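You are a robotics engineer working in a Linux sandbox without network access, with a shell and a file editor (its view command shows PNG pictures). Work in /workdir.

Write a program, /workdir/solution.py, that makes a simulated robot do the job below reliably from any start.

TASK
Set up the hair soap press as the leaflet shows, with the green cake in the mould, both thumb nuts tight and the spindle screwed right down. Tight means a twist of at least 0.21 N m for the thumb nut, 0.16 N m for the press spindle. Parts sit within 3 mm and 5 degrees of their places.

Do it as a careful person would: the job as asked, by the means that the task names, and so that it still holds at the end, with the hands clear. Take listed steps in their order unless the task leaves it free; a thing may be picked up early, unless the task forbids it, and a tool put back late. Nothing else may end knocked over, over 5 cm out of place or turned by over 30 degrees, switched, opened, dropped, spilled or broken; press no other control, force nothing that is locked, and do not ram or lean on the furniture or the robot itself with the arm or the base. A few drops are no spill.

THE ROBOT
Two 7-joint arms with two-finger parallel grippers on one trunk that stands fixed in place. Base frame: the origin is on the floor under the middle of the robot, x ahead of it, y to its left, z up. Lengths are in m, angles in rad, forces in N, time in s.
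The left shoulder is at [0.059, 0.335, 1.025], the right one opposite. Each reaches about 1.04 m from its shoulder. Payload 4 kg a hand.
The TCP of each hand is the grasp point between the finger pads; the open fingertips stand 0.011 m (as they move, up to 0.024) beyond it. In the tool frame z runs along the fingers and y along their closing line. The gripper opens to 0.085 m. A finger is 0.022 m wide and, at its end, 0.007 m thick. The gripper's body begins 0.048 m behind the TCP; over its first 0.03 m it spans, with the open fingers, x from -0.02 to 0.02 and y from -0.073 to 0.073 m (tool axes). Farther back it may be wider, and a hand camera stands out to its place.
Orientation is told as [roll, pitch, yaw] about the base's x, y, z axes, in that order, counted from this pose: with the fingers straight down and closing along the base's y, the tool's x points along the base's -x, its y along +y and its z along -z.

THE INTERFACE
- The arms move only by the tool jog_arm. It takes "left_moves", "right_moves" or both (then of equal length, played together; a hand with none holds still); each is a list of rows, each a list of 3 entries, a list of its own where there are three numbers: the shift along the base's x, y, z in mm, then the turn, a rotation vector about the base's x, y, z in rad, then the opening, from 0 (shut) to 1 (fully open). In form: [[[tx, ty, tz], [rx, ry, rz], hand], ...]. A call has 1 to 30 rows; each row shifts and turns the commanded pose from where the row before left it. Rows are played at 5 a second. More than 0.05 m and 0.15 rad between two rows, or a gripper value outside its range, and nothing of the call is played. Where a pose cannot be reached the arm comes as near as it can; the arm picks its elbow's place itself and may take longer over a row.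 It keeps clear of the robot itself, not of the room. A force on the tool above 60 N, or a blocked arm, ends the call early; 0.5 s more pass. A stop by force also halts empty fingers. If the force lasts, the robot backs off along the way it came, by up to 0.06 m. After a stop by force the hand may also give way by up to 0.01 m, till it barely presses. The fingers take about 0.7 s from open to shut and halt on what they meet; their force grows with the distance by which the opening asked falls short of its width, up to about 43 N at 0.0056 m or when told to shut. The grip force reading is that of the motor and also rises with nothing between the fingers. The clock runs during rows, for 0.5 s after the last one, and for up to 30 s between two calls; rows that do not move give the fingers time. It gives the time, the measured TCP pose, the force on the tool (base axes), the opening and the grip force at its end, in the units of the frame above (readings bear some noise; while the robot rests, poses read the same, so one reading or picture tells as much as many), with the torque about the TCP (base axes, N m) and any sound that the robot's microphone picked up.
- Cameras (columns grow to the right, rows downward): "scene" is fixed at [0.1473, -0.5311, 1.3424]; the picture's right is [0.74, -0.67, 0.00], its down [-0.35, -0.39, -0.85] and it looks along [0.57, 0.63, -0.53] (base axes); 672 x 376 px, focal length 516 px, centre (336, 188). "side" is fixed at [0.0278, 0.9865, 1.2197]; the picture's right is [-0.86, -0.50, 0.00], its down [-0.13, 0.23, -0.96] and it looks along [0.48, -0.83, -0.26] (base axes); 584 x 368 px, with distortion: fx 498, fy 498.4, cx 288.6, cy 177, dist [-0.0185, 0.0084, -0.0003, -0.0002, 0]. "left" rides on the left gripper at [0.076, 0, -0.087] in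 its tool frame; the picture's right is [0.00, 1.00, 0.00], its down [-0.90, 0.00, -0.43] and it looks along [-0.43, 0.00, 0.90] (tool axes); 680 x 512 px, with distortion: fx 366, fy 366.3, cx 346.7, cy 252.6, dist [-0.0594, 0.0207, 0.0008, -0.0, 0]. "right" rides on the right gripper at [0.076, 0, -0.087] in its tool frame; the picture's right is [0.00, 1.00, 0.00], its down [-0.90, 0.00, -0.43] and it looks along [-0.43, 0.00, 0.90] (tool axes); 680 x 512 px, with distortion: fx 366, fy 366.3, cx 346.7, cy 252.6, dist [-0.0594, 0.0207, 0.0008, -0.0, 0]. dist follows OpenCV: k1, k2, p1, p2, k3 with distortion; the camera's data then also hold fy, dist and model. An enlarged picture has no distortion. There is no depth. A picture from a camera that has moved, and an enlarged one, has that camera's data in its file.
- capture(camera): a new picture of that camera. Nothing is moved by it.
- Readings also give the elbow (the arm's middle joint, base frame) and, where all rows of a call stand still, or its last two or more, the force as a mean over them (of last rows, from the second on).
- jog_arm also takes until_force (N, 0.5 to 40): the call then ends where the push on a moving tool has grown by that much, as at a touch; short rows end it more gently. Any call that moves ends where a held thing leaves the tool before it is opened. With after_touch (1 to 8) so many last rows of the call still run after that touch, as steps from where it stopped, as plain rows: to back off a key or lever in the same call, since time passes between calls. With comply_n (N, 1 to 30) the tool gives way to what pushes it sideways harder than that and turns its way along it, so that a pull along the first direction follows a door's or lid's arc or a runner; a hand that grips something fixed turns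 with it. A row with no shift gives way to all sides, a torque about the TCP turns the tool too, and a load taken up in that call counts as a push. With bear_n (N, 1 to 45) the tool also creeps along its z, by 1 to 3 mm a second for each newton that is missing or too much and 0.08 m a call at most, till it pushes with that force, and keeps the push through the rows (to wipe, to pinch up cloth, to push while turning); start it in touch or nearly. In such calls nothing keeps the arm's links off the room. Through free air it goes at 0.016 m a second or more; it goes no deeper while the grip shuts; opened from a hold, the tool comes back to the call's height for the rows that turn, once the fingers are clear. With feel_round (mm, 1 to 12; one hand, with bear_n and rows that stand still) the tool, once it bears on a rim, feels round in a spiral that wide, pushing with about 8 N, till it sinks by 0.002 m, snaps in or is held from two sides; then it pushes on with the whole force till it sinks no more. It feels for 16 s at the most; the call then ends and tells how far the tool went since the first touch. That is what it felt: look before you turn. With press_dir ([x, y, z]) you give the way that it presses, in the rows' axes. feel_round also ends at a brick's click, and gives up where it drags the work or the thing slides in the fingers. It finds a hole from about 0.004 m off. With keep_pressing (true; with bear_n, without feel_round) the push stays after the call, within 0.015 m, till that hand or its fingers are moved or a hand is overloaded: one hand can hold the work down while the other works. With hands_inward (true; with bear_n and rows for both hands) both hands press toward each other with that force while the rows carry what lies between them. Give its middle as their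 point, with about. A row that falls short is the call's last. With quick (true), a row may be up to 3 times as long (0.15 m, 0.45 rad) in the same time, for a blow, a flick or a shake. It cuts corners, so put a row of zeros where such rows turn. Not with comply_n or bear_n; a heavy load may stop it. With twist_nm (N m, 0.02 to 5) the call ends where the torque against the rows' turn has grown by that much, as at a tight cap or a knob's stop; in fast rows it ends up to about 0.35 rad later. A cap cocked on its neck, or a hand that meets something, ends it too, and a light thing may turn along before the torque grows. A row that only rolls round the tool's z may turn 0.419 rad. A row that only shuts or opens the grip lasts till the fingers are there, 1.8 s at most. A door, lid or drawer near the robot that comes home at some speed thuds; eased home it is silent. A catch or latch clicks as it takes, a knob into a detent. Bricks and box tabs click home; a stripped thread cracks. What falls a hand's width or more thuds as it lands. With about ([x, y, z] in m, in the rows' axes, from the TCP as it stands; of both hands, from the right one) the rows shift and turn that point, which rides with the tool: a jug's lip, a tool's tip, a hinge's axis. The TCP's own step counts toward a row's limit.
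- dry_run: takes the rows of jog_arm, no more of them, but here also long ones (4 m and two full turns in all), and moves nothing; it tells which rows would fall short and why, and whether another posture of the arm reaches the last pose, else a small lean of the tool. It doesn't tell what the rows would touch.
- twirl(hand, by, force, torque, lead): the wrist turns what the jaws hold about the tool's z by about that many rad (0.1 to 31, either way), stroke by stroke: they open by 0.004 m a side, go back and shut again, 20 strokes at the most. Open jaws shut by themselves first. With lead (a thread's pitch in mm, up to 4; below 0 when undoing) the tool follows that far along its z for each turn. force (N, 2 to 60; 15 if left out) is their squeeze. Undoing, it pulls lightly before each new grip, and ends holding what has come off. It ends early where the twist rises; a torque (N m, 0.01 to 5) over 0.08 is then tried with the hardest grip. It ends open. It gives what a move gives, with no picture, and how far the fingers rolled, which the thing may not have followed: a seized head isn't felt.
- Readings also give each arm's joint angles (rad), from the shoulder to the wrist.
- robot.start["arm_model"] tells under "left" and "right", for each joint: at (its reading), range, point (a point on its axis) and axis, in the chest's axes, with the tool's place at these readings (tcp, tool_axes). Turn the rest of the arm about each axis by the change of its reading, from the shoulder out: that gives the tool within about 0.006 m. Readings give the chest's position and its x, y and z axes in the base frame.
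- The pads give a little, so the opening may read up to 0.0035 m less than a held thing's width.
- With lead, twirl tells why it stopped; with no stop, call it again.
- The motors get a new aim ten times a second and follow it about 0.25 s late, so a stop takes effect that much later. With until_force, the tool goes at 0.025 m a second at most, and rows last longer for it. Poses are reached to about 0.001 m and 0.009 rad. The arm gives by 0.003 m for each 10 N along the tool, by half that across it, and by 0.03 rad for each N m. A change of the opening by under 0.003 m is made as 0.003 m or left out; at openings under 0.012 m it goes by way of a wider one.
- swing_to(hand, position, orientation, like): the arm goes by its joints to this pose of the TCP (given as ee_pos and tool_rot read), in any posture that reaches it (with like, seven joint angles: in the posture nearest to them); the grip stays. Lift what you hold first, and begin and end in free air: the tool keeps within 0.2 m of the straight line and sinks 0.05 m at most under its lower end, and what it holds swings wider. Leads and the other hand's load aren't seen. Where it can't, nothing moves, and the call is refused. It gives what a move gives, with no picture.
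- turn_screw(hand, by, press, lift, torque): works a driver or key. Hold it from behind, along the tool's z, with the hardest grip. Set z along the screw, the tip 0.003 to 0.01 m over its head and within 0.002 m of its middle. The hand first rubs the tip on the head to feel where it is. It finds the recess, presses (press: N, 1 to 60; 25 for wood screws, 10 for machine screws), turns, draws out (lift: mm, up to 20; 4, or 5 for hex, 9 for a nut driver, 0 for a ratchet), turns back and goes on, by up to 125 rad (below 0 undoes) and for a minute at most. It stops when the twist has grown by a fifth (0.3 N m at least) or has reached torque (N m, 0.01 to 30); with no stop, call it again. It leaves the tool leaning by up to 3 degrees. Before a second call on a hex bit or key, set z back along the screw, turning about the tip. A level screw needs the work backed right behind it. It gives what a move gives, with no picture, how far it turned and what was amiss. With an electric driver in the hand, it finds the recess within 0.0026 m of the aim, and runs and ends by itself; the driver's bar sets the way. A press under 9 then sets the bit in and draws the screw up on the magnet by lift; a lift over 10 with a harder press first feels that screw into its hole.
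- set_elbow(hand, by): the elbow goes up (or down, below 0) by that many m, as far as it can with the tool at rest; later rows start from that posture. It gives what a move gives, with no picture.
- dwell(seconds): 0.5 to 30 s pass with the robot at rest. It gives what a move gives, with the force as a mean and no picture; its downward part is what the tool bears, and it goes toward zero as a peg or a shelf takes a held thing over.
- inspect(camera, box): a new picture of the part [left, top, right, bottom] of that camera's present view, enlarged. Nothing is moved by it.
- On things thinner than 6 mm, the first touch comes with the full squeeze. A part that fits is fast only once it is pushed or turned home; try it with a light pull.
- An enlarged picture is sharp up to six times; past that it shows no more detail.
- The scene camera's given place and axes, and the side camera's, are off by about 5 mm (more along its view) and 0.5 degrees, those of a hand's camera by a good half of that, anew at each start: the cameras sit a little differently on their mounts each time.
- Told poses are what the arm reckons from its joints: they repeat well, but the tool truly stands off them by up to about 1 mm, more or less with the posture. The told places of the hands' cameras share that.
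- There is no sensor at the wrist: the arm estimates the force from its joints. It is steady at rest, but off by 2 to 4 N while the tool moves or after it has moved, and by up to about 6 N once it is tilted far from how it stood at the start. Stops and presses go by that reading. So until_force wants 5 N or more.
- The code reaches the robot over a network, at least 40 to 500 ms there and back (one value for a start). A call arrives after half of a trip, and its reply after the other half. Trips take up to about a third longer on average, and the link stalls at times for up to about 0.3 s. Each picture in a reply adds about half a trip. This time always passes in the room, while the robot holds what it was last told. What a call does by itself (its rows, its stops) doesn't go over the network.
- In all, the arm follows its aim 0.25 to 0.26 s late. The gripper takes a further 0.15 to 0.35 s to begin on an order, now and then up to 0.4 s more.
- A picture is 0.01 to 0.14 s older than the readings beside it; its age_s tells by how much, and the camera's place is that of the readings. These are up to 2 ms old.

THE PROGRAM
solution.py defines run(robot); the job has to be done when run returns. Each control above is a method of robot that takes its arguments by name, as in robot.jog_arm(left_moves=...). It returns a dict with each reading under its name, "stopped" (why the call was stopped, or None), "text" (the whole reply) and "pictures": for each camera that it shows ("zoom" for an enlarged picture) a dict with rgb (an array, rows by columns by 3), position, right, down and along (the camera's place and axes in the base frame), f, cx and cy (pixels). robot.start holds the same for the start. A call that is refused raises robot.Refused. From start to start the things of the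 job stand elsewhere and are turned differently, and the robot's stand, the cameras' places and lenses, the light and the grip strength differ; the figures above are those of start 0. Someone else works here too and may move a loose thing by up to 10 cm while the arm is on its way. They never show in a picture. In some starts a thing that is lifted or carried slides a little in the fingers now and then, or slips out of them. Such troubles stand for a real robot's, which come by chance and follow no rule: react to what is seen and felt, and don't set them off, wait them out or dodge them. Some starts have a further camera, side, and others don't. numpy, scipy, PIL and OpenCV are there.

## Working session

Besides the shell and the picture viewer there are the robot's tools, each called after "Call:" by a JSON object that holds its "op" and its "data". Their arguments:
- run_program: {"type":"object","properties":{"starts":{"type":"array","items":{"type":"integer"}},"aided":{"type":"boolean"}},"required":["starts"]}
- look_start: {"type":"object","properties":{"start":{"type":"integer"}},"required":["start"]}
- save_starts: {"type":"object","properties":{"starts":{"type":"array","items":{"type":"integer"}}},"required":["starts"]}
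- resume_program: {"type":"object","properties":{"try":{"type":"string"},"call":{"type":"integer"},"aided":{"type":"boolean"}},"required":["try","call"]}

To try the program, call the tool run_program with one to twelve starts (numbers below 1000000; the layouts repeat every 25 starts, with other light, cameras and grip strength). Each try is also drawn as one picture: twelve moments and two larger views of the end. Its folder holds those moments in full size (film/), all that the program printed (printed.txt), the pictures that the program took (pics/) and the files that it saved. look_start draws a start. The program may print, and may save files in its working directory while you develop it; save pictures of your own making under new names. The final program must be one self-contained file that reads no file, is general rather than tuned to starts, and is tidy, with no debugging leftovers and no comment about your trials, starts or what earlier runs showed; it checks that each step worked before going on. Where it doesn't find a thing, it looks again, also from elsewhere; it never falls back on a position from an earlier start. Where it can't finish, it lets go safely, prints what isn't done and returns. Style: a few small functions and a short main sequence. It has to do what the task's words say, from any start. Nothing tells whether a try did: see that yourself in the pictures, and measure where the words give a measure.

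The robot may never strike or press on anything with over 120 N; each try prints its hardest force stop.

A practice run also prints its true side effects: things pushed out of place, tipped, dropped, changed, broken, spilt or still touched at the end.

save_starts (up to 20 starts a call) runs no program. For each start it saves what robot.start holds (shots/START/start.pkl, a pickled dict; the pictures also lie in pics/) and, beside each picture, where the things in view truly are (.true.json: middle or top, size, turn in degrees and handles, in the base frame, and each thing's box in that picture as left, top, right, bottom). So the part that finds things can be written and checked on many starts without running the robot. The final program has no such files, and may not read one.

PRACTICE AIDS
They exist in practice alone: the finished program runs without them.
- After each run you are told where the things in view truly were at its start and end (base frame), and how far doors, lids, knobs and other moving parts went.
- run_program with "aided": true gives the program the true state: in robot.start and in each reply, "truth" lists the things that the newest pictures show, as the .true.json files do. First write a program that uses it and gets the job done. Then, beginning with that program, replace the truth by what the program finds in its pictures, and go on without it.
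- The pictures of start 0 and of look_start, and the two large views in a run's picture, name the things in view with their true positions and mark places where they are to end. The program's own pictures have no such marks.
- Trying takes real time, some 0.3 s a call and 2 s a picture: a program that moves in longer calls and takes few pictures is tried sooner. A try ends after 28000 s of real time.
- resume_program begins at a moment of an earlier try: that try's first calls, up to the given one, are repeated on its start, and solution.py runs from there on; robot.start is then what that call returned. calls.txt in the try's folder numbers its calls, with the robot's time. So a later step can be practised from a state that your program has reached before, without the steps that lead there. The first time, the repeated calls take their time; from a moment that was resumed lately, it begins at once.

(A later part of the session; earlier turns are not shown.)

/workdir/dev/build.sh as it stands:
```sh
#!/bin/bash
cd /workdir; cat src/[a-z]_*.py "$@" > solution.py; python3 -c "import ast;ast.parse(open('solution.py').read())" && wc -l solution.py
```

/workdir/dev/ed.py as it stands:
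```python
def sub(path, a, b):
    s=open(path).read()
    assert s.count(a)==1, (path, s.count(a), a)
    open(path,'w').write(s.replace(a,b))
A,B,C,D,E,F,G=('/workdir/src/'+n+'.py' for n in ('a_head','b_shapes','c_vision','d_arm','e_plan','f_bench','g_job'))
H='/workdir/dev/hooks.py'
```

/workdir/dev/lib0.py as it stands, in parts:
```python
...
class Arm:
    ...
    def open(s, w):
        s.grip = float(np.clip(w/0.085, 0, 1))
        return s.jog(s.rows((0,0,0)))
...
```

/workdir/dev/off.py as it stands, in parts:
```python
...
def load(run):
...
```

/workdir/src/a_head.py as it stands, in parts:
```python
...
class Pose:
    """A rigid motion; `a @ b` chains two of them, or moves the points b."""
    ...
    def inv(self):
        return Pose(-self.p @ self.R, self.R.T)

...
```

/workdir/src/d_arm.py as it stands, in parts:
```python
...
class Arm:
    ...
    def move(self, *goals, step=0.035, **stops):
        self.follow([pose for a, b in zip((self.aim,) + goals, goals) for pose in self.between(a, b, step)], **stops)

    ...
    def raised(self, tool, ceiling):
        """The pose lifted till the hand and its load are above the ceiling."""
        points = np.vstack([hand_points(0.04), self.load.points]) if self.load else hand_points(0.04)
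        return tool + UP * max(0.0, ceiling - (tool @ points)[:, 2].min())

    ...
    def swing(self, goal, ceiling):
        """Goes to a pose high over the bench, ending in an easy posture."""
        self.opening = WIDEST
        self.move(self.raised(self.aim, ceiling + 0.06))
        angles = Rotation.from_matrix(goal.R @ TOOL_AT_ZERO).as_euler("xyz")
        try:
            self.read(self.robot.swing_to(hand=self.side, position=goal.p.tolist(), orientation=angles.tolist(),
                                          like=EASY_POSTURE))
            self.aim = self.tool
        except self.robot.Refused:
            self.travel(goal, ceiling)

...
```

Call:
{"op": "resume_program", "data": {"try": "026_start8", "call": 300, "aided": true}}

```text
start 8: the program crashed; ended at 1037 s after 117 calls; force stops 0; side effects: none; picture: runs/027_start8/film.png
truly, at the start (base frame, m): press base middle [0.718, -0.065, 0.808], turned -175.0 degrees; flower die middle [0.648, 0.08, 0.763], turned -42.0 degrees; mould ring middle [0.79, 0.064, 0.776], turned -105.0 degrees; soap cake middle [0.616, 0.192, 0.761], turned -102.0 degrees; press piston middle [0.76, 0.162, 0.77], turned -31.0 degrees; press bridge middle [0.565, -0.089, 0.761], turned -88.0 degrees; thumb nut middle [0.556, -0.228, 0.761], turned -154.0 degrees; thumb nut middle [0.581, -0.317, 0.761], turned 82.0 degrees; press spindle middle [0.727, -0.257, 0.788], turned -92.0 degrees
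truly, at the end (base frame, m): press base middle [0.718, -0.065, 0.808], turned -175.0 degrees; flower die middle [0.719, -0.065, 0.772], turned -57.0 degrees; mould ring middle [0.72, -0.065, 0.793], turned -110.0 degrees; soap cake middle [0.721, -0.064, 0.792], turned -112.0 degrees; press piston middle [0.72, -0.064, 0.819], turned -55.0 degrees; press bridge middle [0.718, -0.065, 0.846], turned -175.0 degrees; thumb nut middle [0.556, -0.228, 0.761], turned -154.0 degrees; thumb nut middle [0.581, -0.317, 0.761], turned 82.0 degrees; press spindle middle [0.727, -0.257, 0.788], turned -92.0 degrees; parts stand middle [0.727, -0.257, 0.766], turned -92.0 degrees; work board middle [0.777, -0.078, 0.749], turned -92.0 degrees; shampoo bar middle [0.638, -0.39, 0.755], turned -94.0 degrees; hair oil carton middle [0.758, -0.385, 0.756], turned -94.0 degrees; leaflet middle [0.94, -0.083, 0.887], turned -92.0 degrees
truly, parts that move: green mailer left inner wall turns from 90 (shut) to 0 (open) degrees: 0 at the start, 0 to 0 on the way, 0 at the end; green mailer left front ear turns from 90 (shut) to 0 (open) degrees: -0 at the start, -0 to -0 on the way, -0 at the end; green mailer left wall top turns from 90 (shut) to 0 (open) degrees: 0 at the start, 0 to 0 on the way, 0 at the end; green mailer left outer wall turns from 90 (shut) to 0 (open) degrees: -0 at the start, -0 to -0 on the way, -0 at the end; green mailer front wall turns from 90 (shut) to 0 (open) degrees: 0 at the start, 0 to 0 on the way, 0 at the end; green mailer left back ear turns from 90 (shut) to 0 (open) degrees: 0 at the start, 0 to 0 on the way, 0 at the end
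 left] [ 0.52  0.51  0.06  0.08  0.23  2.06 -0.31] elbow [0.242, 0.232, 1.392]
Trouble: the left arm fell short.
   [112 jog_arm] left hand out of reach, approached as far as the arm can: row 1 (row 1: joint 6 at its end (1 is at the shoulder); short by 0.026 m and 0.0 rad)
   [112 joints left] [ 0.52  0.52  0.06  0.07  0.23  2.07 -0.31] elbow [0.2429, 0.232, 1.391]
Trouble: the left arm fell short.
   [113 jog_arm] left hand out of reach, approached as far as the arm can: row 1 (row 1: joint 6 at its end (1 is at the shoulder); short by 0.025 m and 0.0 rad)
   [113 joints left] [ 0.52  0.52  0.06  0.07  0.23  2.07 -0.31] elbow [0.2429, 0.232, 1.391]
Trouble: the left arm fell short.
   [114 jog_arm] left hand out of reach, approached as far as the arm can: row 1 (row 1: joint 6 at its end (1 is at the shoulder); short by 0.025 m and 0.0 rad)
   [114 joints left] [ 0.53  0.5   0.12  0.08  0.18  2.06 -0.31] elbow [0.2389, 0.2321, 1.3929]
Trouble: the left arm fell short.
   [115 jog_arm] left hand out of reach, approached as far as the arm can: row 1 (row 1: joint 6 at its end (1 is at the shoulder); short by 0.025 m and 0.0 rad)
   [115 joints left] [ 0.52  0.51  0.12  0.07  0.18  2.07 -0.31] elbow [0.2421, 0.232, 1.392]
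Trouble: the left arm fell short.
   [116 jog_arm] left hand out of reach, approached as far as the arm can: row 1 (row 1: joint 6 at its end (1 is at the shoulder); short by 0.025 m and 0.0 rad)
   [116 joints left] [ 0.52  0.51  0.12  0.07  0.18  2.07 -0.31] elbow [0.2421, 0.2319, 1.3909]
Trouble: the left arm fell short.
   [117 jog_arm] left hand out of reach, approached as far as the arm can: row 1 (row 1: joint 6 at its end (1 is at the shoulder); short by 0.025 m and 0.0 rad)
   [117 joints left] [ 0.52  0.51  0.12  0.07  0.18  2.07 -0.31] elbow [0.2421, 0.232, 1.392]
Trouble: the left arm fell short.
Traceback (most recent call last):
  File "solution.py", line 1210, in run
    work(bench, robot, 4)
    ~~~~^^^^^^^^^^^^^^^^^
  File "solution.py", line 1140, in work
    checkpoint(bench, robot); mount(bench, step)
                              ~~~~~^^^^^^^^^^^^^
  File "solution.py", line 1011, in mount
    raise Trouble(f"the {step.shape.name} is not in its place")
<run_path>.Trouble: the thumb nut is not in its place
```

```bash
cd /workdir; cut -c1-220 runs/027_start8/printed.txt | head -64
```

```text
=== checkpoint 5 calls 0 time 739.0 real 0 cpu 0
TRUE {'base': [[0.0, 0.0, 0.0, 0]], 'die': [[1.0, 0.0, -36.0, 0]], 'ring': [[2.0, 0.0, -15.0, 0]], 'cake': [[3.0, 1.0, -16.0, 0]], 'piston': [[2.0, 1.0, 11.0, 0]]}
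measure press bridge 0.91 [596 -32 760] tilt 0.0 err [ 0.5 -1.3 -1.3] tilt 0
plan press bridge cost 3.72 right grip 22 lean 24 [23.99  0.69 59.91]
base press base 0.61 [718 -66 808] tilt 0.0 err [ 0.1 -0.5 -0.5] tilt 0 rel [-0.1 -0.3  0.4] yaw -0.36
again press bridge 0.88 [595 -31 760] tilt 0.0 err [-0.3  0.4 -1.3] tilt 0 rel [1.7 0.8 0. ] yaw 0.01
width 0.0319 tool error [-0.06  0.24  0.66] grip 38.6
put cost 0.02 [  1.98 -23.92 -16.63]
load load 0.70 shift [-0.14 -0.15 -0.91] tilt [ 0.19 -0.18  0.09] width 0.0319  TRUE [ 0.28 -0.83 -1.76] tilt 0 vs 0.3
near press base 0.71 [718 -66 808] tilt 0.0 err [ 0.3 -0.7 -0.2] tilt 0 rel [ 0.2 -0.2  0. ] yaw 0.45
put cost 0.02 [  2.04 -24.09 -16.  ]
PUT 6 False [-0.36  0.36 -0.38] [1.  1.3 2.5]
base press base 0.50 [718 -65 808] tilt 0.0 err [ 0.  -0.1  0.4] tilt 0 rel [-0.2  0.6  0.9] yaw -0.19
ON PRESS press bridge 0.80 [718 -65 846] tilt 0.0 err [-0.2 -0.3 -0.1] tilt 0 rel [-0.2 -0.2 87.9] yaw -0.15
=== checkpoint 6 calls 26 time 793.5 real 26 cpu 3
measure thumb nut 0.77 [ 557 -229  761] tilt 0.0 err [ 0.6 -0.8  0.3] tilt 0
plan thumb nut cost 0.48 right grip 2 lean 24 [  3.53 -23.74  -3.45]
again thumb nut 0.86 [ 556 -229  761] tilt 0.0 err [ 0.1 -0.8  0.3] tilt 0 rel [ 0.   0.4 -0. ] yaw 0.00
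width 0.0279 tool error [0.14 0.3  0.11] grip 39.3
put cost 0.00 [ 10.13 -21.76   4.36]
load load 0.75 shift [-0.01 -0.01  0.28] tilt [ 0.19 -0.18  0.09] width 0.0279  TRUE [ 0.24 -0.52  0.26] tilt 0 vs 0.3
near press base 0.64 [720 -66 811] tilt 0.0 err [ 1.9 -0.8  2.8] tilt 0 rel [ 1.7 -0.9  0. ] yaw 0.85
put cost inf [-23.34  -6.32 -95.41]
Trouble: the place of the thumb nut is out of reach.
base press base 0.07 [716 -56 810] tilt 0.0 err [-1.6  9.3  2. ] tilt 0 rel [-2.2  8.   1.9] yaw -1.33
Trouble: the press is not where it was.
survey press base 0.21 [719 -66 812] tilt 0.0 err [ 0.5 -0.8  4.4] tilt 0
survey thumb nut 0.79 [ 557 -231  760] tilt 12.4 err [ 0.6 -2.8 -1.4] tilt 0
survey thumb nut 0.78 [ 583 -317  761] tilt 11.8 err [ 1.9 -0.5 -0.3] tilt 0
survey parts stand 0.51 [ 725 -257  765] tilt 4.1 err [-2.  -0.3 -1.1] tilt 0
survey press spindle 0.68 [ 727 -258  787] tilt 0.0 err [ 0.3 -0.8 -0.9] tilt 0
survey shampoo bar 0.78 [ 639 -391  753] tilt 0.0 err [ 0.7 -1.2 -1.5] tilt 0
survey hair oil carton 0.75 [ 759 -386  755] tilt 0.0 err [ 0.6 -0.6 -0.9] tilt 0
measure thumb nut 0.78 [ 557 -229  761] tilt 0.0 err [ 0.6 -1.1  0.3] tilt 0
Trouble: no grip reaches both the thumb nut and its place.
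base press base 0.19 [729 -62 822] tilt 0.0 err [11.4  3.3 14.1] tilt 0 rel [ 8.5  1.6 14.9] yaw -1.47
Trouble: the press is not where it was.
survey press base 0.19 [718 -66 818] tilt 0.0 err [ 0.5 -1.3 10.2] tilt 0
survey thumb nut 0.79 [ 556 -231  757] tilt 11.5 err [-0.  -2.7 -4.1] tilt 0
survey thumb nut 0.74 [ 582 -318  758] tilt 8.8 err [ 0.9 -1.5 -3. ] tilt 0
survey parts stand 0.46 [ 728 -259  763] tilt 0.0 err [ 1.4 -1.7 -2.9] tilt 0
survey press spindle 0.66 [ 729 -259  785] tilt 0.0 err [ 1.7 -1.7 -3.2] tilt 0
survey shampoo bar 0.78 [ 640 -393  751] tilt 0.0 err [ 1.8 -2.8 -4.3] tilt 0
survey hair oil carton 0.73 [ 761 -388  752] tilt 0.0 err [ 2.6 -2.8 -4. ] tilt 0
measure thumb nut 0.81 [ 557 -229  761] tilt 0.0 err [ 0.8 -1.1 -0.3] tilt 0
Trouble: no grip reaches both the thumb nut and its place.
base press base 0.12 [721 -63 836] tilt 0.0 err [ 3.4  2.3 28.1] tilt 0 rel [ 1.8  1.  42. ] yaw -3.21
Trouble: the press is not where it was.
survey press base 0.17 [852 -34 796] tilt 0.0 err [134.5  30.6 -12.3] tilt 0
survey thumb nut 0.79 [ 557 -231  761] tilt 12.6 err [ 0.7 -3.1 -0. ] tilt 0
survey thumb nut 0.77 [ 583 -318  761] tilt 12.0 err [ 1.9 -0.6 -0.2] tilt 0
survey parts stand 0.49 [ 725 -258  765] tilt 3.6 err [-1.5 -0.7 -1. ] tilt 0
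survey press spindle 0.68 [ 727 -258  787] tilt 0.0 err [ 0.1 -1.1 -0.5] tilt 0
survey shampoo bar 0.78 [ 638 -391  754] tilt 0.0 err [ 0.4 -1.3 -0.8] tilt 0
survey hair oil carton 0.75 [ 758 -386  756] tilt 0.0 err [ 0.4 -1.2 -0.4] tilt 0
   [109 jog_arm] left hand out of reach, approached as far as the arm can: row 12 (row 12: joint 6 at its end (1 is at the shoulder); short by 0.021 m and 0.0 rad)
   [109 joints left] [ 0.52  0.5   0.06  0.1   0.23  2.05 -0.32] elbow [0.239, 0.234, 1.3929]
Trouble: the left arm fell short.
   [110 jog_arm] left hand out of reach, approached as far as the arm can: row 1 (row 1: joint 6 at its end (1 is at the shoulder); short by 0.026 m and 0.0 rad)
   [110 joints left] [ 0.52  0.51  0.06  0.08  0.23  2.06 -0.31] elbow [0.242, 0.232, 1.392]
Trouble: the left arm fell short.
   [111 jog_arm] left hand out of reach, approached as far as the arm can: row 1 (row 1: joint 6 at its end (1 is at the shoulder); short by 0.026 m and 0.0 rad)
   [111 joints left] [ 0.52  0.51  0.06  0.08  0.23  2.06 -0.31] elbow [0.242, 0.232, 1.392]
Trouble: the left arm fell short.
```

```bash
cd /workdir/dev; python3 - <<'X'
from ed import *
sub(A,"        return Pose(-self.p @ self.R, self.R.T)","        R = np.linalg.inv(self.R)\n        return Pose(-R @ self.p, R)")
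sub(D,"""        self.move(self.raised(self.aim, ceiling + 0.06))
""","""        with suppress(Trouble):
            self.move(self.raised(self.aim, ceiling + 0.06))
""")
X
python3 -c "
import pickle,numpy as np
st=pickle.load(open('/workdir/runs/026_start8/state5.pkl','rb'))
print([abs(R@R.T-np.eye(3)).max() for n,p,R in st['p']])"
cd ..; dev/build.sh dev/hooks.py
```

```text
[np.float64(0.005353580245317624), np.float64(0.005353580245170075), np.float64(0.005353580239573885), np.float64(0.005353580021291826), np.float64(0.005353570198625368)]
1205 solution.py
```

Call:
{"op": "run_program", "data": {"starts": [3,8], "aided": true}}

```text
start 3: the program ran to its end; ended at 2571 s after 821 calls; force stops 0; side effects: none; picture: runs/028_start3/film.png
truly, at the start (base frame, m): press base middle [0.706, 0.02, 0.808], turned -91.0 degrees; flower die middle [0.565, 0.211, 0.763], turned 158.0 degrees; mould ring middle [0.713, 0.175, 0.776], turned -91.0 degrees; soap cake middle [0.647, 0.216, 0.765], turned -2.0 degrees; press piston middle [0.751, 0.276, 0.769], turned -109.0 degrees; press bridge middle [0.548, 0.016, 0.761], turned -85.0 degrees; thumb nut middle [0.539, -0.137, 0.761], turned 124.0 degrees; thumb nut middle [0.657, -0.187, 0.761], turned 72.0 degrees; press spindle middle [0.747, -0.258, 0.759], turned -75.0 degrees; shampoo bar middle [0.638, -0.29, 0.755], turned -94.0 degrees; parts stand middle [0.724, -0.16, 0.766], turned -91.0 degrees; green mailer left inner wall middle [0.658, -0.401, 0.746], turned to 0.0 degrees (shut 90.0, open 0.0); hair oil carton middle [0.758, -0.291, 0.756], turned -84.0 degrees; green mailer left wall top middle [0.658, -0.435, 0.746], turned to 0.0 degrees (shut 90.0, open 0.0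); green mailer left front ear middle [0.572, -0.48, 0.746], turned to -0.0 degrees (shut 90.0, open 0.0); green mailer left outer wall middle [0.658, -0.47, 0.746], turned to -0.0 degrees (shut 90.0, open 0.0)
truly, at the end (base frame, m): press base middle [0.708, 0.02, 0.808], turned -92.0 degrees; flower die middle [0.708, 0.019, 0.772], turned 130.0 degrees; mould ring middle [0.708, 0.019, 0.793], turned -121.0 degrees; soap cake middle [0.708, 0.018, 0.792], turned -3.0 degrees; press piston middle [0.708, 0.018, 0.819], turned -123.0 degrees; press bridge middle [0.708, 0.02, 0.846], turned -92.0 degrees; thumb nut middle [0.539, -0.137, 0.761], turned 124.0 degrees; thumb nut middle [0.711, 0.09, 0.86], turned 49.0 degrees; press spindle middle [0.747, -0.258, 0.759], turned -75.0 degrees; green mailer left front ear middle [0.572, -0.48, 0.746], turned to -0.0 degrees (shut 90.0, open 0.0); green mailer front wall middle [0.57, -0.6, 0.746], turned to 0.0 degrees (shut 90.0, open 0.0); green mailer left outer wall middle [0.658, -0.47, 0.746], turned to -0.0 degrees (shut 90.0, open 0.0); green mailer left wall top middle [0.658, -0.435, 0.746], turned to 0.0 degrees (shut 90.0, open 0.0); green mailer middle [0.658, -0.6, 0.746], turned -90.0 degrees; green mailer left inner wall middle [0.658, -0.401, 0.746], turned to 0.0 degrees (shut 90.0, open 0.0); green mailer right front ear middle [0.572, -0.72, 0.746], turned to -0.0 degrees (shut 90.0, open 0.0)
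truly, parts that move: green mailer left inner wall turns from 90 (shut) to 0 (open) degrees: 0 at the start, 0 to 0 on the way, 0 at the end; green mailer left wall top turns from 90 (shut) to 0 (open) degrees: 0 at the start, 0 to 0 on the way, 0 at the end; green mailer left front ear turns from 90 (shut) to 0 (open) degrees: -0 at the start, -0 to -0 on the way, -0 at the end; green mailer left outer wall turns from 90 (shut) to 0 (open) degrees: -0 at the start, -0 to -0 on the way, -0 at the end; green mailer front wall turns from 90 (shut) to 0 (open) degrees: 0 at the start, 0 to 0 on the way, 0 at the end; green mailer left back ear turns from 90 (shut) to 0 (open) degrees: 0 at the start, 0 to 0 on the way, 0 at the end; green mailer right front ear turns from 90 (shut) to 0 (open) degrees: -0 at the start, -0 to -0 on the way, -0 at the end
er 0.07 => 0.11 z 0.0 [ 0.8 -1.3  0.3] 
  stroke 160 stop 0 t0 -0.12 held 0.23 after 0.00 => 0.23 z 0.0 [-0.6  0.   0.4] 
base press base 0.56 [708  20 807] tilt 0.0 err [-0.  -0.4 -0.6] tilt 0 rel [-0.1 -0.2 -0.3] yaw -0.16
ON PRESS thumb nut 0.72 [710  89 859] tilt 0.0 err [ 0.  -0.7 -0.5] tilt 0 rel [69.8  0.4 98.9] yaw -0.46
  stroke 160 stop 0 t0 -0.10 held 0.07 after -0.07 => 0.14 z 0.0 [ 0.9 -1.3  0.6] 
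  stroke 160 stop 0 t0 -0.13 held 0.08 after -0.01 => 0.09 z 0.0 [0.6 0.1 0.3] 
  stroke 160 stop 0 t0 0.06 held 0.22 after 0.02 => 0.20 z 0.0 [ 1.8  0.2 -0.3] 
  stroke 160 stop 0 t0 0.18 held 0.18 after 0.05 => 0.13 z 0.0 [ 0.4 -1.4 -1.5] 
  stroke 160 stop 0 t0 0.04 held 0.03 after -0.05 => 0.08 z 0.0 [ 1.6 -0.3 -0.7] 
  stroke 160 stop 0 t0 0.11 held 0.20 after -0.01 => 0.21 z 0.0 [ 0.4 -1.1 -0.5] 
base press base 0.56 [708  19 808] tilt 0.0 err [ 0.4 -0.7 -0.5] tilt 0 rel [-0.2 -0.4  0.1] yaw -0.19
ON PRESS thumb nut 0.71 [711  90 859] tilt 0.0 err [ 0.6 -0.4 -0.5] tilt 0 rel [70.3  0.4 98.8] yaw -0.12
  stroke 160 stop 0 t0 0.20 held 0.09 after -0.13 => 0.22 z 0.0 [0.4 0.  0.8] 
   [stop 774] stopped in row 10 (left hand): the torque grew by the amount asked; the commanded pose is now the measured one
  stroke 49 stop 1 t0 -0.08 held 0.10 after 0.05 => 0.05 z 0.0 [ 1.1 -1.6  0.1] 
  stroke 160 stop 0 t0 0.02 held 0.31 after 0.16 => 0.15 z 0.0 [-0.3 -0.7 -0.5] 
  stroke 160 stop 0 t0 -0.05 held 0.05 after 0.01 => 0.04 z 0.0 [-0.1 -1.   0.2] 
  stroke 160 stop 0 t0 0.13 held 0.20 after -0.02 => 0.22 z 0.0 [ 1.1  0.8 -0.3] 
  stroke 160 stop 0 t0 0.03 held 0.19 after 0.00 => 0.19 z 0.0 [ 0.6 -1.2 -0.1] 
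base press base 0.55 [708  20 808] tilt 0.0 err [ 0.3 -0.2  0. ] tilt 0 rel [0.5 0.1 0.5] yaw -0.11
ON PRESS thumb nut 0.72 [711  90 860] tilt 0.0 err [ 0.  -0.1 -0.2] tilt 0 rel [70.2  0.1 98.6] yaw 0.14
Trouble: the thumb nut does not get tight.
survey press base 0.25 [709  19 809] tilt 0.0 err [ 0.6 -0.6  1.4] tilt 0
survey thumb nut 0.75 [ 539 -136  761] tilt 11.2 err [ 0.4  0.8 -0.5] tilt 0
survey parts stand 0.83 [ 725 -160  765] tilt 0.0 err [ 0.8 -0.3 -0.5] tilt 0
survey press spindle 0.47 [ 748 -258  760] tilt 65.6 err [ 0.5 -0.2  1. ] tilt 66
survey shampoo bar 0.78 [ 640 -290  754] tilt 0.0 err [ 1.6  0.2 -1.2] tilt 0
survey hair oil carton 0.70 [ 759 -291  756] tilt 0.0 err [ 0.9 -0.1  0.2] tilt 0
Stopped: the thumb nut is not tight. Not done: thumb nut, thumb nut, press spindle.
=== checkpoint 7 calls 821 time 2571.2 real 1482 cpu 184

start 8: the program ran to its end; ended at 2593 s after 980 calls; force stops 0; side effects: none; picture: runs/028_start8/film.png
truly, at the start (base frame, m): press base middle [0.718, -0.065, 0.808], turned -175.0 degrees; flower die middle [0.648, 0.08, 0.763], turned -42.0 degrees; mould ring middle [0.79, 0.064, 0.776], turned -105.0 degrees; soap cake middle [0.616, 0.192, 0.761], turned -102.0 degrees; press piston middle [0.76, 0.162, 0.77], turned -31.0 degrees; press bridge middle [0.565, -0.089, 0.761], turned -88.0 degrees; thumb nut middle [0.556, -0.228, 0.761], turned -154.0 degrees; thumb nut middle [0.581, -0.317, 0.761], turned 82.0 degrees; press spindle middle [0.727, -0.257, 0.788], turned -92.0 degrees
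truly, at the end (base frame, m): press base middle [0.719, -0.064, 0.808], turned -176.0 degrees; flower die middle [0.72, -0.065, 0.772], turned -50.0 degrees; mould ring middle [0.72, -0.065, 0.793], turned -113.0 degrees; soap cake middle [0.719, -0.064, 0.792], turned -116.0 degrees; press piston middle [0.72, -0.065, 0.819], turned -54.0 degrees; press bridge middle [0.719, -0.065, 0.846], turned -176.0 degrees; thumb nut middle [0.789, -0.059, 0.86], turned -172.0 degrees; thumb nut middle [0.649, -0.07, 0.86], turned 75.0 degrees; press spindle middle [0.719, -0.065, 0.862], turned -75.0 degrees; green mailer left front ear middle [0.572, -0.58, 0.746], turned to -0.0 degrees (shut 90.0, open 0.0); green mailer left inner wall middle [0.658, -0.501, 0.746], turned to 0.0 degrees (shut 90.0, open 0.0); green mailer left wall top middle [0.658, -0.535, 0.746], turned to 0.0 degrees (shut 90.0, open 0.0); shampoo bar middle [0.638, -0.39, 0.755], turned -94.0 degrees; green mailer left outer wall middle [0.658, -0.57, 0.746], turned to -0.0 degrees (shut 90.0, open 0.0); green mailer front wall middle [0.571, -0.7, 0.746], turned to 0.0 degrees (shut 90.0, open 0.0); green mailer middle [0.658, -0.7, 0.746], turned -90.0 degrees
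truly, parts that move: green mailer left inner wall turns from 90 (shut) to 0 (open) degrees: 0 at the start, 0 to 0 on the way, 0 at the end; green mailer left front ear turns from 90 (shut) to 0 (open) degrees: -0 at the start, -0 to -0 on the way, -0 at the end; green mailer left wall top turns from 90 (shut) to 0 (open) degrees: 0 at the start, 0 to 0 on the way, 0 at the end; green mailer left outer wall turns from 90 (shut) to 0 (open) degrees: -0 at the start, -0 to -0 on the way, -0 at the end; green mailer front wall turns from 90 (shut) to 0 (open) degrees: 0 at the start, 0 to 0 on the way, 0 at the end; green mailer left back ear turns from 90 (shut) to 0 (open) degrees: 0 at the start, 0 to 0 on the way, 0 at the end
25  0.94  0.52 -0.25  1.49 -1.46] elbow [0.335, -0.039, 1.1541]
   [943 joints right] [ 0.83  1.25  0.94  0.52 -0.25  1.49 -1.46] elbow [0.335, -0.039, 1.1541]
   [944 joints right] [ 0.83  1.25  0.94  0.51 -0.25  1.5  -1.46] elbow [0.335, -0.039, 1.1541]
  stroke 160 stop 0 t0 -0.04 held -0.02 after 0.03 => -0.04 z 1.3 [ 1.1 -0.9 -1.5] 
   [947 joints right] [ 0.83  1.25  0.95  0.51 -0.26  1.5  -1.46] elbow [0.3351, -0.0391, 1.1531]
   [948 joints right] [ 0.83  1.25  0.95  0.52 -0.26  1.5  -1.46] elbow [0.335, -0.0379, 1.153]
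   [949 joints right] [ 0.83  1.25  0.95  0.52 -0.26  1.49 -1.46] elbow [0.335, -0.0381, 1.1539]
  stroke 160 stop 0 t0 0.13 held 0.14 after 0.07 => 0.06 z 0.4 [-0.1 -0.7 -0.8] 
   [952 joints right] [ 0.83  1.25  0.95  0.5  -0.27  1.5  -1.46] elbow [0.336, -0.0389, 1.1521]
   [953 joints right] [ 0.83  1.25  0.95  0.51 -0.27  1.5  -1.46] elbow [0.336, -0.0389, 1.1521]
   [954 joints right] [ 0.83  1.25  0.95  0.51 -0.26  1.5  -1.46] elbow [0.336, -0.0389, 1.1521]
  stroke 160 stop 0 t0 0.05 held 0.09 after 0.13 => -0.05 z 0.0 [-1.4 -0.9  0.4] 
   [955 joints right] [ 0.83  1.25  0.95  0.51 -0.26  1.5  -1.46] elbow [0.336, -0.0389, 1.1521]
   [956 joints right] [ 0.83  1.24  0.95  0.41 -0.26  1.6  -1.48] elbow [0.336, -0.041, 1.1581]
base press base 0.48 [720 -65 808] tilt 0.0 err [ 0.7 -1.1 -0.5] tilt 0 rel [ 0.2 -0.2  0. ] yaw 0.01
ON PRESS press spindle 0.62 [720 -66 862] tilt 0.0 err [ 0.6 -0.5 -1.4] tilt 0 rel [-0.2 -0.4 80.9] yaw 30.91
   [stop 965] stopped in row 15 (right hand): the torque grew by the amount asked; the commanded pose is now the measured one
  stroke 81 stop 1 t0 0.03 held -0.16 after 0.01 => -0.17 z 0.0 [-0.7  0.5  0.7] 
   [stop 970] stopped in row 3 (right hand): the torque grew by the amount asked; the commanded pose is now the measured one
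  stroke 12 stop 1 t0 -0.05 held -0.25 after 0.12 => -0.37 z 0.0 [-1.1  1.2  1.7] 
base press base 0.49 [720 -65 808] tilt 0.0 err [ 0.7 -0.9  0.3] tilt 0 rel [0.  0.2 0.7] yaw -0.13
ON PRESS press spindle 0.58 [720 -65 862] tilt 0.0 err [ 0.5 -0.4  0.2] tilt 0 rel [-0.2 -0.5 80.7] yaw 10.77
=== checkpoint 9 calls 980 time 2593.0 real 1522 cpu 200
TRUE {'base': [[0.0, 0.0, 0.0, 0]], 'die': [[1.0, -1.0, -36.0, 0]], 'ring': [[1.0, -1.0, -15.0, 0]], 'cake': [[0.0, 0.0, -16.0, 0]], 'piston': [[1.0, -1.0, 11.0, 0]], 'bridge': [[0.0, -1.0, 38.0, 0]], 'nut': [[70.0, 5.0, 52.0, 0], [-70.0, -6.0, 52.0, 0]], 'spindle': [[0.0, -1.0, 54.0, 0]], 'board': [[58.0, -14.0, -59.0, 0]]}
```

```bash
cd /workdir; grep -v "joints" runs/028_start8/printed.txt | awk '/checkpoint 6/,0' | cut -c1-150 | head -170
```

```text
=== checkpoint 6 calls 191 time 453.2 real 262 cpu 82
measure thumb nut 0.74 [ 556 -229  761] tilt 0.0 err [ 0.3 -0.6 -0.3] tilt 0
plan thumb nut cost 0.48 right grip 2 lean 24 [  4.66 -23.54  -0.72]
again thumb nut 0.86 [ 556 -229  761] tilt 0.0 err [ 0.3 -0.9 -0.3] tilt 0 rel [ 0.3 -0.   0. ] yaw -0.00
width 0.0276 tool error [-0.53 -0.02  0.15] grip 38.9
put cost 0.00 [ 10.14 -21.75   4.42]
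load load 0.74 shift [-0.02 -0.01 -0.33] tilt [-0.1  -0.18 -0.04] width 0.0276  TRUE [ 0.47 -0.6  -0.34] tilt 0 vs 0.2
near press base 0.88 [718 -65 808] tilt 0.0 err [ 0.  -0.2 -0.2] tilt 0 rel [-0.   0.1  0. ] yaw 0.13
put cost 0.00 [ 10.35 -21.85   4.52]
PUT 6 False [ 0.19 -0.03 -0.28] [-0.3  0.1  2.8]
base press base 0.39 [718 -65 808] tilt 0.0 err [0.4 0.1 0.4] tilt 0 rel [0.4 0.2 0.6] yaw -0.08
ON PRESS thumb nut 0.70 [788 -59 867] tilt 0.0 err [-0.  -0.7 -0. ] tilt 0 rel [ 69.9   0.1 105.4] yaw -0.35
=== checkpoint 7t calls 213 time 498.5 real 289 cpu 88
strokes right lean 36 [ 80.61 -39.39]
base press base 0.40 [718 -65 809] tilt 0.0 err [ 0.2 -0.2  0.5] tilt 0 rel [-0.2 -0.2  0.2] yaw -0.17
ON PRESS thumb nut 0.70 [788 -59 867] tilt 0.0 err [-0.3 -1.1  0.4] tilt 0 rel [ 69.8   0.2 105.7] yaw 0.58
  stroke 120 stop 0 t0 0.10 held 0.09 after 0.09 => 0.00 z 6.7 [ 0.1 -1.9 -2. ] 
  stroke 120 stop 0 t0 0.04 held 0.20 after 0.02 => 0.18 z 6.3 [ 0.8 -0.1 -0.7] 
  stroke 120 stop 0 t0 0.14 held -0.06 after -0.04 => -0.01 z 5.9 [ 0.1  0.2 -1.4] 
  stroke 120 stop 0 t0 -0.03 held 0.01 after -0.15 => 0.15 z 5.4 [ 1.4 -0.1 -1.4] 
  stroke 120 stop 0 t0 0.13 held -0.04 after -0.03 => -0.00 z 5.0 [ 1.4 -0.7 -0.2] 
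  stroke 120 stop 0 t0 0.07 held 0.13 after -0.09 => 0.22 z 4.6 [ 0.9 -0.1 -0.6] 
  stroke 120 stop 0 t0 -0.03 held -0.06 after 0.03 => -0.09 z 4.2 [ 0.9  0.1 -0.8] 
  stroke 120 stop 0 t0 0.16 held 0.13 after 0.04 => 0.09 z 3.8 [ 0.7 -0.4 -1.3] 
base press base 0.41 [718 -65 809] tilt 0.0 err [ 0.2 -0.2  0.6] tilt 0 rel [0. 0. 0.] yaw 0.22
ON PRESS thumb nut 0.71 [787 -59 865] tilt 0.0 err [-0.5 -1.1  0.6] tilt 0 rel [ 69.5  -0.1 102.8] yaw -0.14
  stroke 120 stop 0 t0 0.08 held 0.05 after -0.01 => 0.06 z 3.8 [ 0.5  0.5 -1. ] 
  stroke 120 stop 0 t0 0.16 held 0.15 after 0.15 => 0.00 z 3.4 [-0.2 -0.3 -0.6] 
  stroke 120 stop 0 t0 0.02 held 0.05 after -0.05 => 0.10 z 3.0 [ 1.4  0.  -0.7] 
  stroke 120 stop 0 t0 0.04 held 0.02 after 0.03 => -0.01 z 2.6 [ 0.2 -0.1 -0.5] 
  stroke 120 stop 0 t0 0.05 held 0.11 after -0.02 => 0.13 z 2.1 [ 0.   0.  -0.4] 
  stroke 120 stop 0 t0 0.09 held 0.01 after -0.03 => 0.04 z 1.7 [0.8 0.9 0.5] 
  stroke 120 stop 0 t0 0.01 held 0.12 after 0.03 => 0.09 z 1.3 [-0.2 -0.4  0.4] 
  stroke 120 stop 0 t0 0.06 held -0.03 after -0.07 => 0.05 z 0.9 [-0.4  1.  -0.8] 
base press base 0.42 [718 -65 808] tilt 0.0 err [ 0.3 -1.2  0.2] tilt 0 rel [ 0.1 -0.1 -0.4] yaw -0.04
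ON PRESS thumb nut 0.72 [788 -59 860] tilt 0.0 err [ 0.1 -0.8 -0.9] tilt 0 rel [70.1  0.3 98.7] yaw -0.36
  stroke 120 stop 0 t0 0.16 held 0.20 after 0.09 => 0.11 z 0.0 [ 0.3 -0.8 -0.9] 
  stroke 120 stop 0 t0 0.22 held 0.09 after -0.05 => 0.14 z 0.0 [ 1.1  1.2 -1.5] 
   [stop 325] stopped in row 9 (right hand): the torque grew by the amount asked; the commanded pose is now the measured one
  stroke 49 stop 1 t0 0.09 held 0.27 after 0.26 => 0.01 z 0.0 [1.7 0.5 0.8] 
  stroke 120 stop 0 t0 0.08 held 0.15 after 0.01 => 0.14 z 0.0 [ 1.3 -0.9  0.8] 
  stroke 120 stop 0 t0 0.26 held -0.07 after 0.02 => -0.09 z 0.0 [ 1.2 -0.4  0.3] 
   [stop 340] stopped in row 7 (right hand): the torque grew by the amount asked; the commanded pose is now the measured one
  stroke 34 stop 1 t0 -0.09 held 0.06 after 0.10 => -0.04 z 0.0 [0.5 1.4 1.2] 
   [stop 345] stopped in row 3 (right hand): the torque grew by the amount asked; the commanded pose is now the measured one
  stroke 10 stop 1 t0 -0.21 held 0.30 after 0.14 => 0.16 z 0.0 [-0.4 -0.3  0.4] 
  stroke 120 stop 0 t0 0.03 held 0.10 after 0.15 => -0.04 z 0.0 [-0.2  0.5 -0.8] 
base press base 0.41 [718 -65 808] tilt 0.0 err [ 0.1 -0.9  0.4] tilt 0 rel [-0.1  0.3  0.2] yaw 0.02
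ON PRESS thumb nut 0.73 [788 -59 859] tilt 0.0 err [ 0.1 -0.5 -1.2] tilt 0 rel [70.2  0.2 97.2] yaw -0.07
  stroke 120 stop 0 t0 -0.05 held 0.02 after -0.01 => 0.03 z 0.0 [ 1.  -0.3 -0.1] 
  stroke 120 stop 0 t0 0.04 held 0.16 after 0.10 => 0.06 z 0.0 [-0.6  0.1  0.6] 
   [stop 372] stopped in row 15 (right hand): the torque grew by the amount asked; the commanded pose is now the measured one
  stroke 83 stop 1 t0 0.04 held 0.05 after 0.07 => -0.03 z 0.0 [-0.5  0.8  0.2] 
   [stop 377] stopped in row 7 (right hand): the torque grew by the amount asked; the commanded pose is now the measured one
  stroke 37 stop 1 t0 -0.03 held 0.05 after 0.11 => -0.06 z 0.0 [1.2 0.6 1.4] 
   [stop 382] stopped in row 7 (right hand): the torque grew by the amount asked; the commanded pose is now the measured one
  stroke 37 stop 1 t0 -0.22 held 0.10 after 0.06 => 0.05 z 0.0 [0.6 1.2 1.5] 
   [stop 387] stopped in row 4 (right hand): the torque grew by the amount asked; the commanded pose is now the measured one
  stroke 16 stop 1 t0 -0.07 held 0.13 after 0.05 => 0.08 z 0.0 [-0.6  0.7  0.4] 
  stroke 120 stop 0 t0 0.09 held 0.06 after 0.04 => 0.02 z 0.0 [ 1.1 -0.9 -0.5] 
   [stop 397] stopped in row 4 (right hand): the torque grew by the amount asked; the commanded pose is now the measured one
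  stroke 15 stop 1 t0 -0.00 held 0.06 after 0.12 => -0.06 z 0.0 [-0.7  0.9  2.1] 
base press base 0.42 [718 -65 808] tilt 0.0 err [ 0.4 -1.2  0.1] tilt 0 rel [ 0.2 -0.3 -0.3] yaw -0.13
ON PRESS thumb nut 0.72 [788 -59 859] tilt 0.0 err [ 0.2 -1.  -0.7] tilt 0 rel [70.1  0.2 98. ] yaw 0.19
   [stop 409] stopped in row 11 (right hand): the torque grew by the amount asked; the commanded pose is now the measured one
  stroke 58 stop 1 t0 -0.02 held -0.08 after 0.06 => -0.14 z 0.0 [1.1 0.7 0.4] 
   [stop 414] stopped in row 4 (right hand): the torque grew by the amount asked; the commanded pose is now the measured one
  stroke 15 stop 1 t0 0.11 held 0.25 after 0.10 => 0.15 z 0.0 [-0.7  1.5  2.7] 
  stroke 120 stop 0 t0 0.19 held -0.10 after -0.06 => -0.04 z 0.0 [ 0.3  1.4 -0.1] 
   [stop 424] stopped in row 5 (right hand): the torque grew by the amount asked; the commanded pose is now the measured one
  stroke 19 stop 1 t0 0.10 held 0.12 after 0.08 => 0.04 z 0.0 [-0.1  0.4  1.3] 
  stroke 120 stop 0 t0 0.18 held -0.08 after 0.09 => -0.16 z 0.0 [ 1.2 -0.6 -1.4] 
   [stop 434] stopped in row 4 (right hand): the torque grew by the amount asked; the commanded pose is now the measured one
  stroke 18 stop 1 t0 0.22 held 0.28 after 0.16 => 0.11 z 0.0 [1.7 1.3 1.1] 
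  stroke 120 stop 0 t0 0.04 held 0.05 after -0.14 => 0.19 z 0.0 [ 2.1  0.9 -0.9] 
  stroke 120 stop 0 t0 -0.10 held 0.06 after 0.15 => -0.08 z 0.0 [ 0.3 -1.3 -1.7] 
base press base 0.40 [718 -65 809] tilt 0.0 err [ 0.4 -0.1  0.8] tilt 0 rel [-0.   0.1  0.7] yaw -0.15
ON PRESS thumb nut 0.73 [788 -59 862] tilt 0.0 err [-0.5 -0.5  1.7] tilt 0 rel [69.3 -0.2 99.7] yaw 0.33
Trouble: the thumb nut does not get tight.
survey press base 0.29 [718 -65 806] tilt 0.0 err [ 0.5 -0.3 -1.5] tilt 0
survey thumb nut 0.73 [ 581 -318  761] tilt 9.2 err [ 0.  -0.6 -0.3] tilt 0
survey parts stand 0.48 [ 727 -258  766] tilt 0.0 err [-0.1 -1.3  0. ] tilt 0
survey press spindle 0.67 [ 727 -258  788] tilt 0.0 err [-0.1 -1.1 -0.3] tilt 0
survey shampoo bar 0.77 [ 639 -392  753] tilt 0.0 err [ 0.9 -1.7 -1.8] tilt 0
survey hair oil carton 0.72 [ 758 -386  756] tilt 0.0 err [ 0.2 -0.9 -0.3] tilt 0
strokes right lean 36 [ 80.58 -39.42]
base press base 0.52 [718 -65 808] tilt 0.0 err [ 0.3 -0.3 -0.3] tilt 0 rel [-0.2  0.   1.2] yaw -0.02
ON PRESS thumb nut 0.73 [788 -59 859] tilt 0.0 err [-0.1  0.1 -1.3] tilt 0 rel [69.9  0.3 97.8] yaw 0.66
  stroke 120 stop 0 t0 -0.04 held 0.27 after -0.00 => 0.28 z 0.0 [ 0.7 -0.2 -2.1] 
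   [stop 482] stopped in row 11 (right hand): the torque grew by the amount asked; the commanded pose is now the measured one
  stroke 60 stop 1 t0 -0.02 held 0.04 after 0.12 => -0.08 z 0.0 [ 0.2 -0.1  0. ] 
  stroke 120 stop 0 t0 0.40 held 0.08 after 0.16 => -0.08 z 0.0 [ 0.4 -0.9  0.2] 
  stroke 120 stop 0 t0 0.28 held 0.05 after 0.13 => -0.09 z 0.0 [ 0.4 -0.9 -1.9] 
   [stop 497] stopped in row 4 (right hand): the torque grew by the amount asked; the commanded pose is now the measured one
  stroke 19 stop 1 t0 0.18 held 0.11 after -0.03 => 0.14 z 0.0 [-0.3  3.   1.8] 
  stroke 120 stop 0 t0 0.11 held 0.14 after 0.09 => 0.05 z 0.0 [ 0.4 -0.5 -0.5] 
   [stop 507] stopped in row 13 (right hand): the torque grew by the amount asked; the commanded pose is now the measured one
  stroke 65 stop 1 t0 0.36 held 0.26 after 0.05 => 0.21 z 0.0 [1.1 1.3 0.8] 
   [stop 512] stopped in row 5 (right hand): the torque grew by the amount asked; the commanded pose is now the measured one
  stroke 27 stop 1 t0 0.11 held 0.13 after 0.09 => 0.05 z 0.0 [0.3 1.  2.3] 
base press base 0.50 [719 -65 808] tilt 0.0 err [ 0.5 -0.2  0. ] tilt 0 rel [0.3 0.  0.3] yaw -0.20
ON PRESS thumb nut 0.73 [788 -59 859] tilt 0.0 err [ 0.2 -0.3 -0.7] tilt 0 rel [69.9  0.2 98.1] yaw -0.19
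   [stop 524] stopped in row 5 (right hand): the torque grew by the amount asked; the commanded pose is now the measured one
  stroke 25 stop 1 t0 0.20 held 0.17 after 0.18 => -0.01 z 0.0 [1.  0.9 1.2] 
   [stop 529] stopped in row 4 (right hand): the torque grew by the amount asked; the commanded pose is now the measured one
  stroke 16 stop 1 t0 -0.02 held -0.04 after 0.11 => -0.14 z 0.0 [-0.1  0.7  1.5] 
  stroke 120 stop 0 t0 0.43 held 0.20 after -0.20 => 0.40 z 0.0 [ 2.6  1.4 -0.4] 
base press base 0.53 [718 -65 808] tilt 0.0 err [ 0.4 -0.3 -0.4] tilt 0 rel [-0.2  0.  -0.4] yaw 0.09
ON PRESS thumb nut 0.75 [788 -59 859] tilt 0.0 err [ 0.4 -0.5 -1.2] tilt 0 rel [70.3 -0.2 97.9] yaw 0.35
=== checkpoint 7 calls 542 time 1338.6 real 781 cpu 120
measure thumb nut 0.76 [ 581 -318  760] tilt 0.0 err [-0.4 -0.8 -0.8] tilt 0
plan thumb nut cost 0.00 right grip 0 lean 0 [-0.    0.   -4.47]
again thumb nut 0.51 [ 581 -317  760] tilt 0.0 err [-0.5 -0.3 -0.8] tilt 0 rel [-0.3 -0.4  0. ] yaw -0.19
width 0.0276 tool error [-0.01 -0.36 -0.31] grip 38.5
put cost 0.00 [ 0.   -0.    1.12]
load load 0.60 shift [-0.3  -0.07 -0.3 ] tilt [-0.11 -0.11 -0.  ] width 0.0276  TRUE [-0.66 -0.03 -0.55] tilt 1 vs 0.2
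near press base 0.80 [718 -64 808] tilt 0.0 err [ 0.5  0.7 -0.4] tilt 0 rel [ 0.2  0.9 -0. ] yaw 0.12
put cost 0.00 [ 0.15 -0.06  1.15]
PUT 6 True [-0.22 -0.4  -0.9 ] [ 1.   0.2 -0.5]
base press base 0.52 [718 -65 808] tilt 0.0 err [ 0.4 -0.  -0.4] tilt 0 rel [-0.1 -0.7 -0. ] yaw -0.28
ON PRESS thumb nut 0.70 [649 -71 868] tilt 0.0 err [ 0.9 -0.9  0.7] tilt 0 rel [-69.7  -0.2 106.8] yaw -0.03
=== checkpoint 8t calls 564 time 1384.3 real 810 cpu 127
strokes right lean 0 [103.96 -56.04]
base press base 0.48 [719 -65 808] tilt 0.0 err [ 0.7 -0.4  0. ] tilt 0 rel [ 0.2 -0.4  0.4] yaw 0.13
ON PRESS thumb nut 0.73 [648 -71 867] tilt 0.0 err [ 0.5 -1.2  0.1] tilt 0 rel [-70.4   0.1 105.8] yaw 0.28
  stroke 160 stop 0 t0 0.10 held 0.16 after 0.13 => 0.03 z 6.8 [ 0.4 -0.2 -1. ] 
  stroke 160 stop 0 t0 0.08 held 0.09 after 0.03 => 0.06 z 6.2 [0.1 1.2 0.9] 
  stroke 160 stop 0 t0 0.10 held -0.04 after -0.02 => -0.02 z 5.7 [-0.3  1.7  1.2] 
  stroke 160 stop 0 t0 0.06 held 0.13 after 0.09 => 0.04 z 5.1 [ 0.2 -0.4 -0.1] 
  stroke 160 stop 0 t0 0.10 held 0.00 after -0.03 => 0.03 z 4.6 [-0.4  0.7 -0.1] 
  stroke 160 stop 0 t0 0.05 held 0.12 after 0.07 => 0.05 z 4.0 [-0.1  0.1  1.7] 
base press base 0.51 [719 -65 808] tilt 0.0 err [ 0.7 -0.1 -0.2] tilt 0 rel [ 0.   0.3 -0.2] yaw -0.12
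ON PRESS thumb nut 0.74 [649 -71 865] tilt 0.0 err [ 0.1 -0.8  0.6] tilt 0 rel [-69.8   0.  103.5] yaw 0.88
  stroke 160 stop 0 t0 0.07 held 0.04 after 0.01 => 0.03 z 4.5 [-0.9 -0.9  0.6] 
  stroke 160 stop 0 t0 0.07 held -0.03 after 0.10 => -0.13 z 4.0 [-1.2 -0.4 -0.5] 
  stroke 160 stop 0 t0 0.04 held 0.09 after 0.13 => -0.04 z 3.4 [-0.1  0.1  1.4] 
  stroke 160 stop 0 t0 0.08 held 0.03 after 0.09 => -0.06 z 2.9 [-0.9  1.1  1.4] 
  stroke 160 stop 0 t0 0.08 held 0.02 after 0.04 => -0.02 z 2.3 [ 0.  -0.3  0.9] 
  stroke 160 stop 0 t0 0.06 held 0.08 after 0.03 => 0.05 z 1.8 [0.  0.4 0.9] 
base press base 0.51 [719 -65 807] tilt 0.0 err [ 0.8 -0.1 -0.6] tilt 0 rel [ 0.1 -0.1 -0.4] yaw 0.11
ON PRESS thumb nut 0.72 [649 -71 859] tilt 0.0 err [-0.3 -0.9 -1.6] tilt 0 rel [-70.3   0.1  98.8] yaw 0.79
  stroke 160 stop 0 t0 0.07 held 0.05 after 0.09 => -0.04 z 0.0 [-0.2  1.1  0.6] 
   [stop 651] stopped in row 26 (right hand): the torque grew by the amount asked; the commanded pose is now the measured one
  stroke 143 stop 1 t0 0.10 held 0.01 after 0.05 => -0.04 z 0.0 [-1.8  1.   0. ] 
   [stop 656] stopped in row 10 (right hand): the torque grew by the amount asked; the commanded pose is now the measured one
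  stroke 53 stop 1 t0 0.06 held 0.20 after 0.10 => 0.10 z 0.0 [-2.   1.1 -0.4] 
  stroke 160 stop 0 t0 0.05 held -0.08 after 0.01 => -0.09 z 0.0 [-1.1  0.1 -0.6] 
   [stop 666] stopped in row 27 (right hand): the torque grew by the amount asked; the commanded pose is now the measured one
  stroke 147 stop 1 t0 -0.06 held 0.10 after 0.02 => 0.08 z 0.0 [-0.8  1.   1.5] 
   [stop 671] stopped in row 8 (right hand): the torque grew by the amount asked; the commanded pose is now the measured one
  stroke 37 stop 1 t0 0.04 held 0.10 after -0.01 => 0.11 z 0.0 [-0.2 -0.2  1.2] 
base press base 0.53 [719 -65 808] tilt 0.0 err [-0.1 -0.9 -0.1] tilt 0 rel [0.1 0.2 0.6] yaw -0.14
ON PRESS thumb nut 0.76 [649 -71 859] tilt 0.0 err [-0.3 -0.8 -1.1] tilt 0 rel [-70.4  -0.2  97.8] yaw 0.58
  stroke 160 stop 0 t0 0.09 held 0.06 after 0.08 => -0.02 z 0.0 [-1.2 -0.3 -0.8] 
   [stop 688] stopped in row 11 (right hand): the torque grew by the amount asked; the commanded pose is now the measured one
  stroke 60 stop 1 t0 0.23 held 0.16 after 0.03 => 0.13 z 0.0 [-1.5  0.4  1.2] 
   [stop 693] stopped in row 3 (right hand): the torque grew by the amount asked; the commanded pose is now the measured one
  stroke 13 stop 1 t0 -0.04 held 0.05 after 0.12 => -0.07 z 0.0 [-1.1 -0.6 -0.1] 
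   [stop 698] stopped in row 4 (right hand): the torque grew by the amount asked; the commanded pose is now the measured one
  stroke 18 stop 1 t0 0.03 held 0.11 after 0.13 => -0.02 z 0.0 [-1.8  1.   1.2] 
   [stop 703] stopped in row 11 (right hand): the torque grew by the amount asked; the commanded pose is now the measured one
  stroke 59 stop 1 t0 0.05 held 0.00 after -0.01 => 0.01 z 0.0 [-2.2 -0.7 -0.2] 
   [stop 708] stopped in row 3 (right hand): the torque grew by the amount asked; the commanded pose is now the measured one
  stroke 14 stop 1 t0 0.09 held 0.13 after 0.07 => 0.06 z 0.0 [-0.8 -0.5  0.7] 
base press base 0.48 [719 -66 807] tilt 0.0 err [ 0.1 -1.6 -1. ] tilt 0 rel [ 0.1 -0.7 -1. ] yaw -0.15
ON PRESS thumb nut 0.76 [649 -71 858] tilt 0.0 err [-0.  -0.9 -2.1] tilt 0 rel [-70.3   0.3  97.8] yaw -0.33
   [stop 720] stopped in row 4 (right hand): the torque grew by the amount asked; the commanded pose is now the measured one
  stroke 16 stop 1 t0 0.12 held 0.09 after 0.15 => -0.06 z 0.0 [-1.4  0.2  0.7] 
  stroke 160 stop 0 t0 0.31 held -0.00 after -0.01 => 0.01 z 0.0 [ 0.8  0.2 -0.1] 
  stroke 160 stop 0 t0 0.23 held 0.03 after 0.13 => -0.10 z 0.0 [-0.5 -0.1  1.1] 
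```

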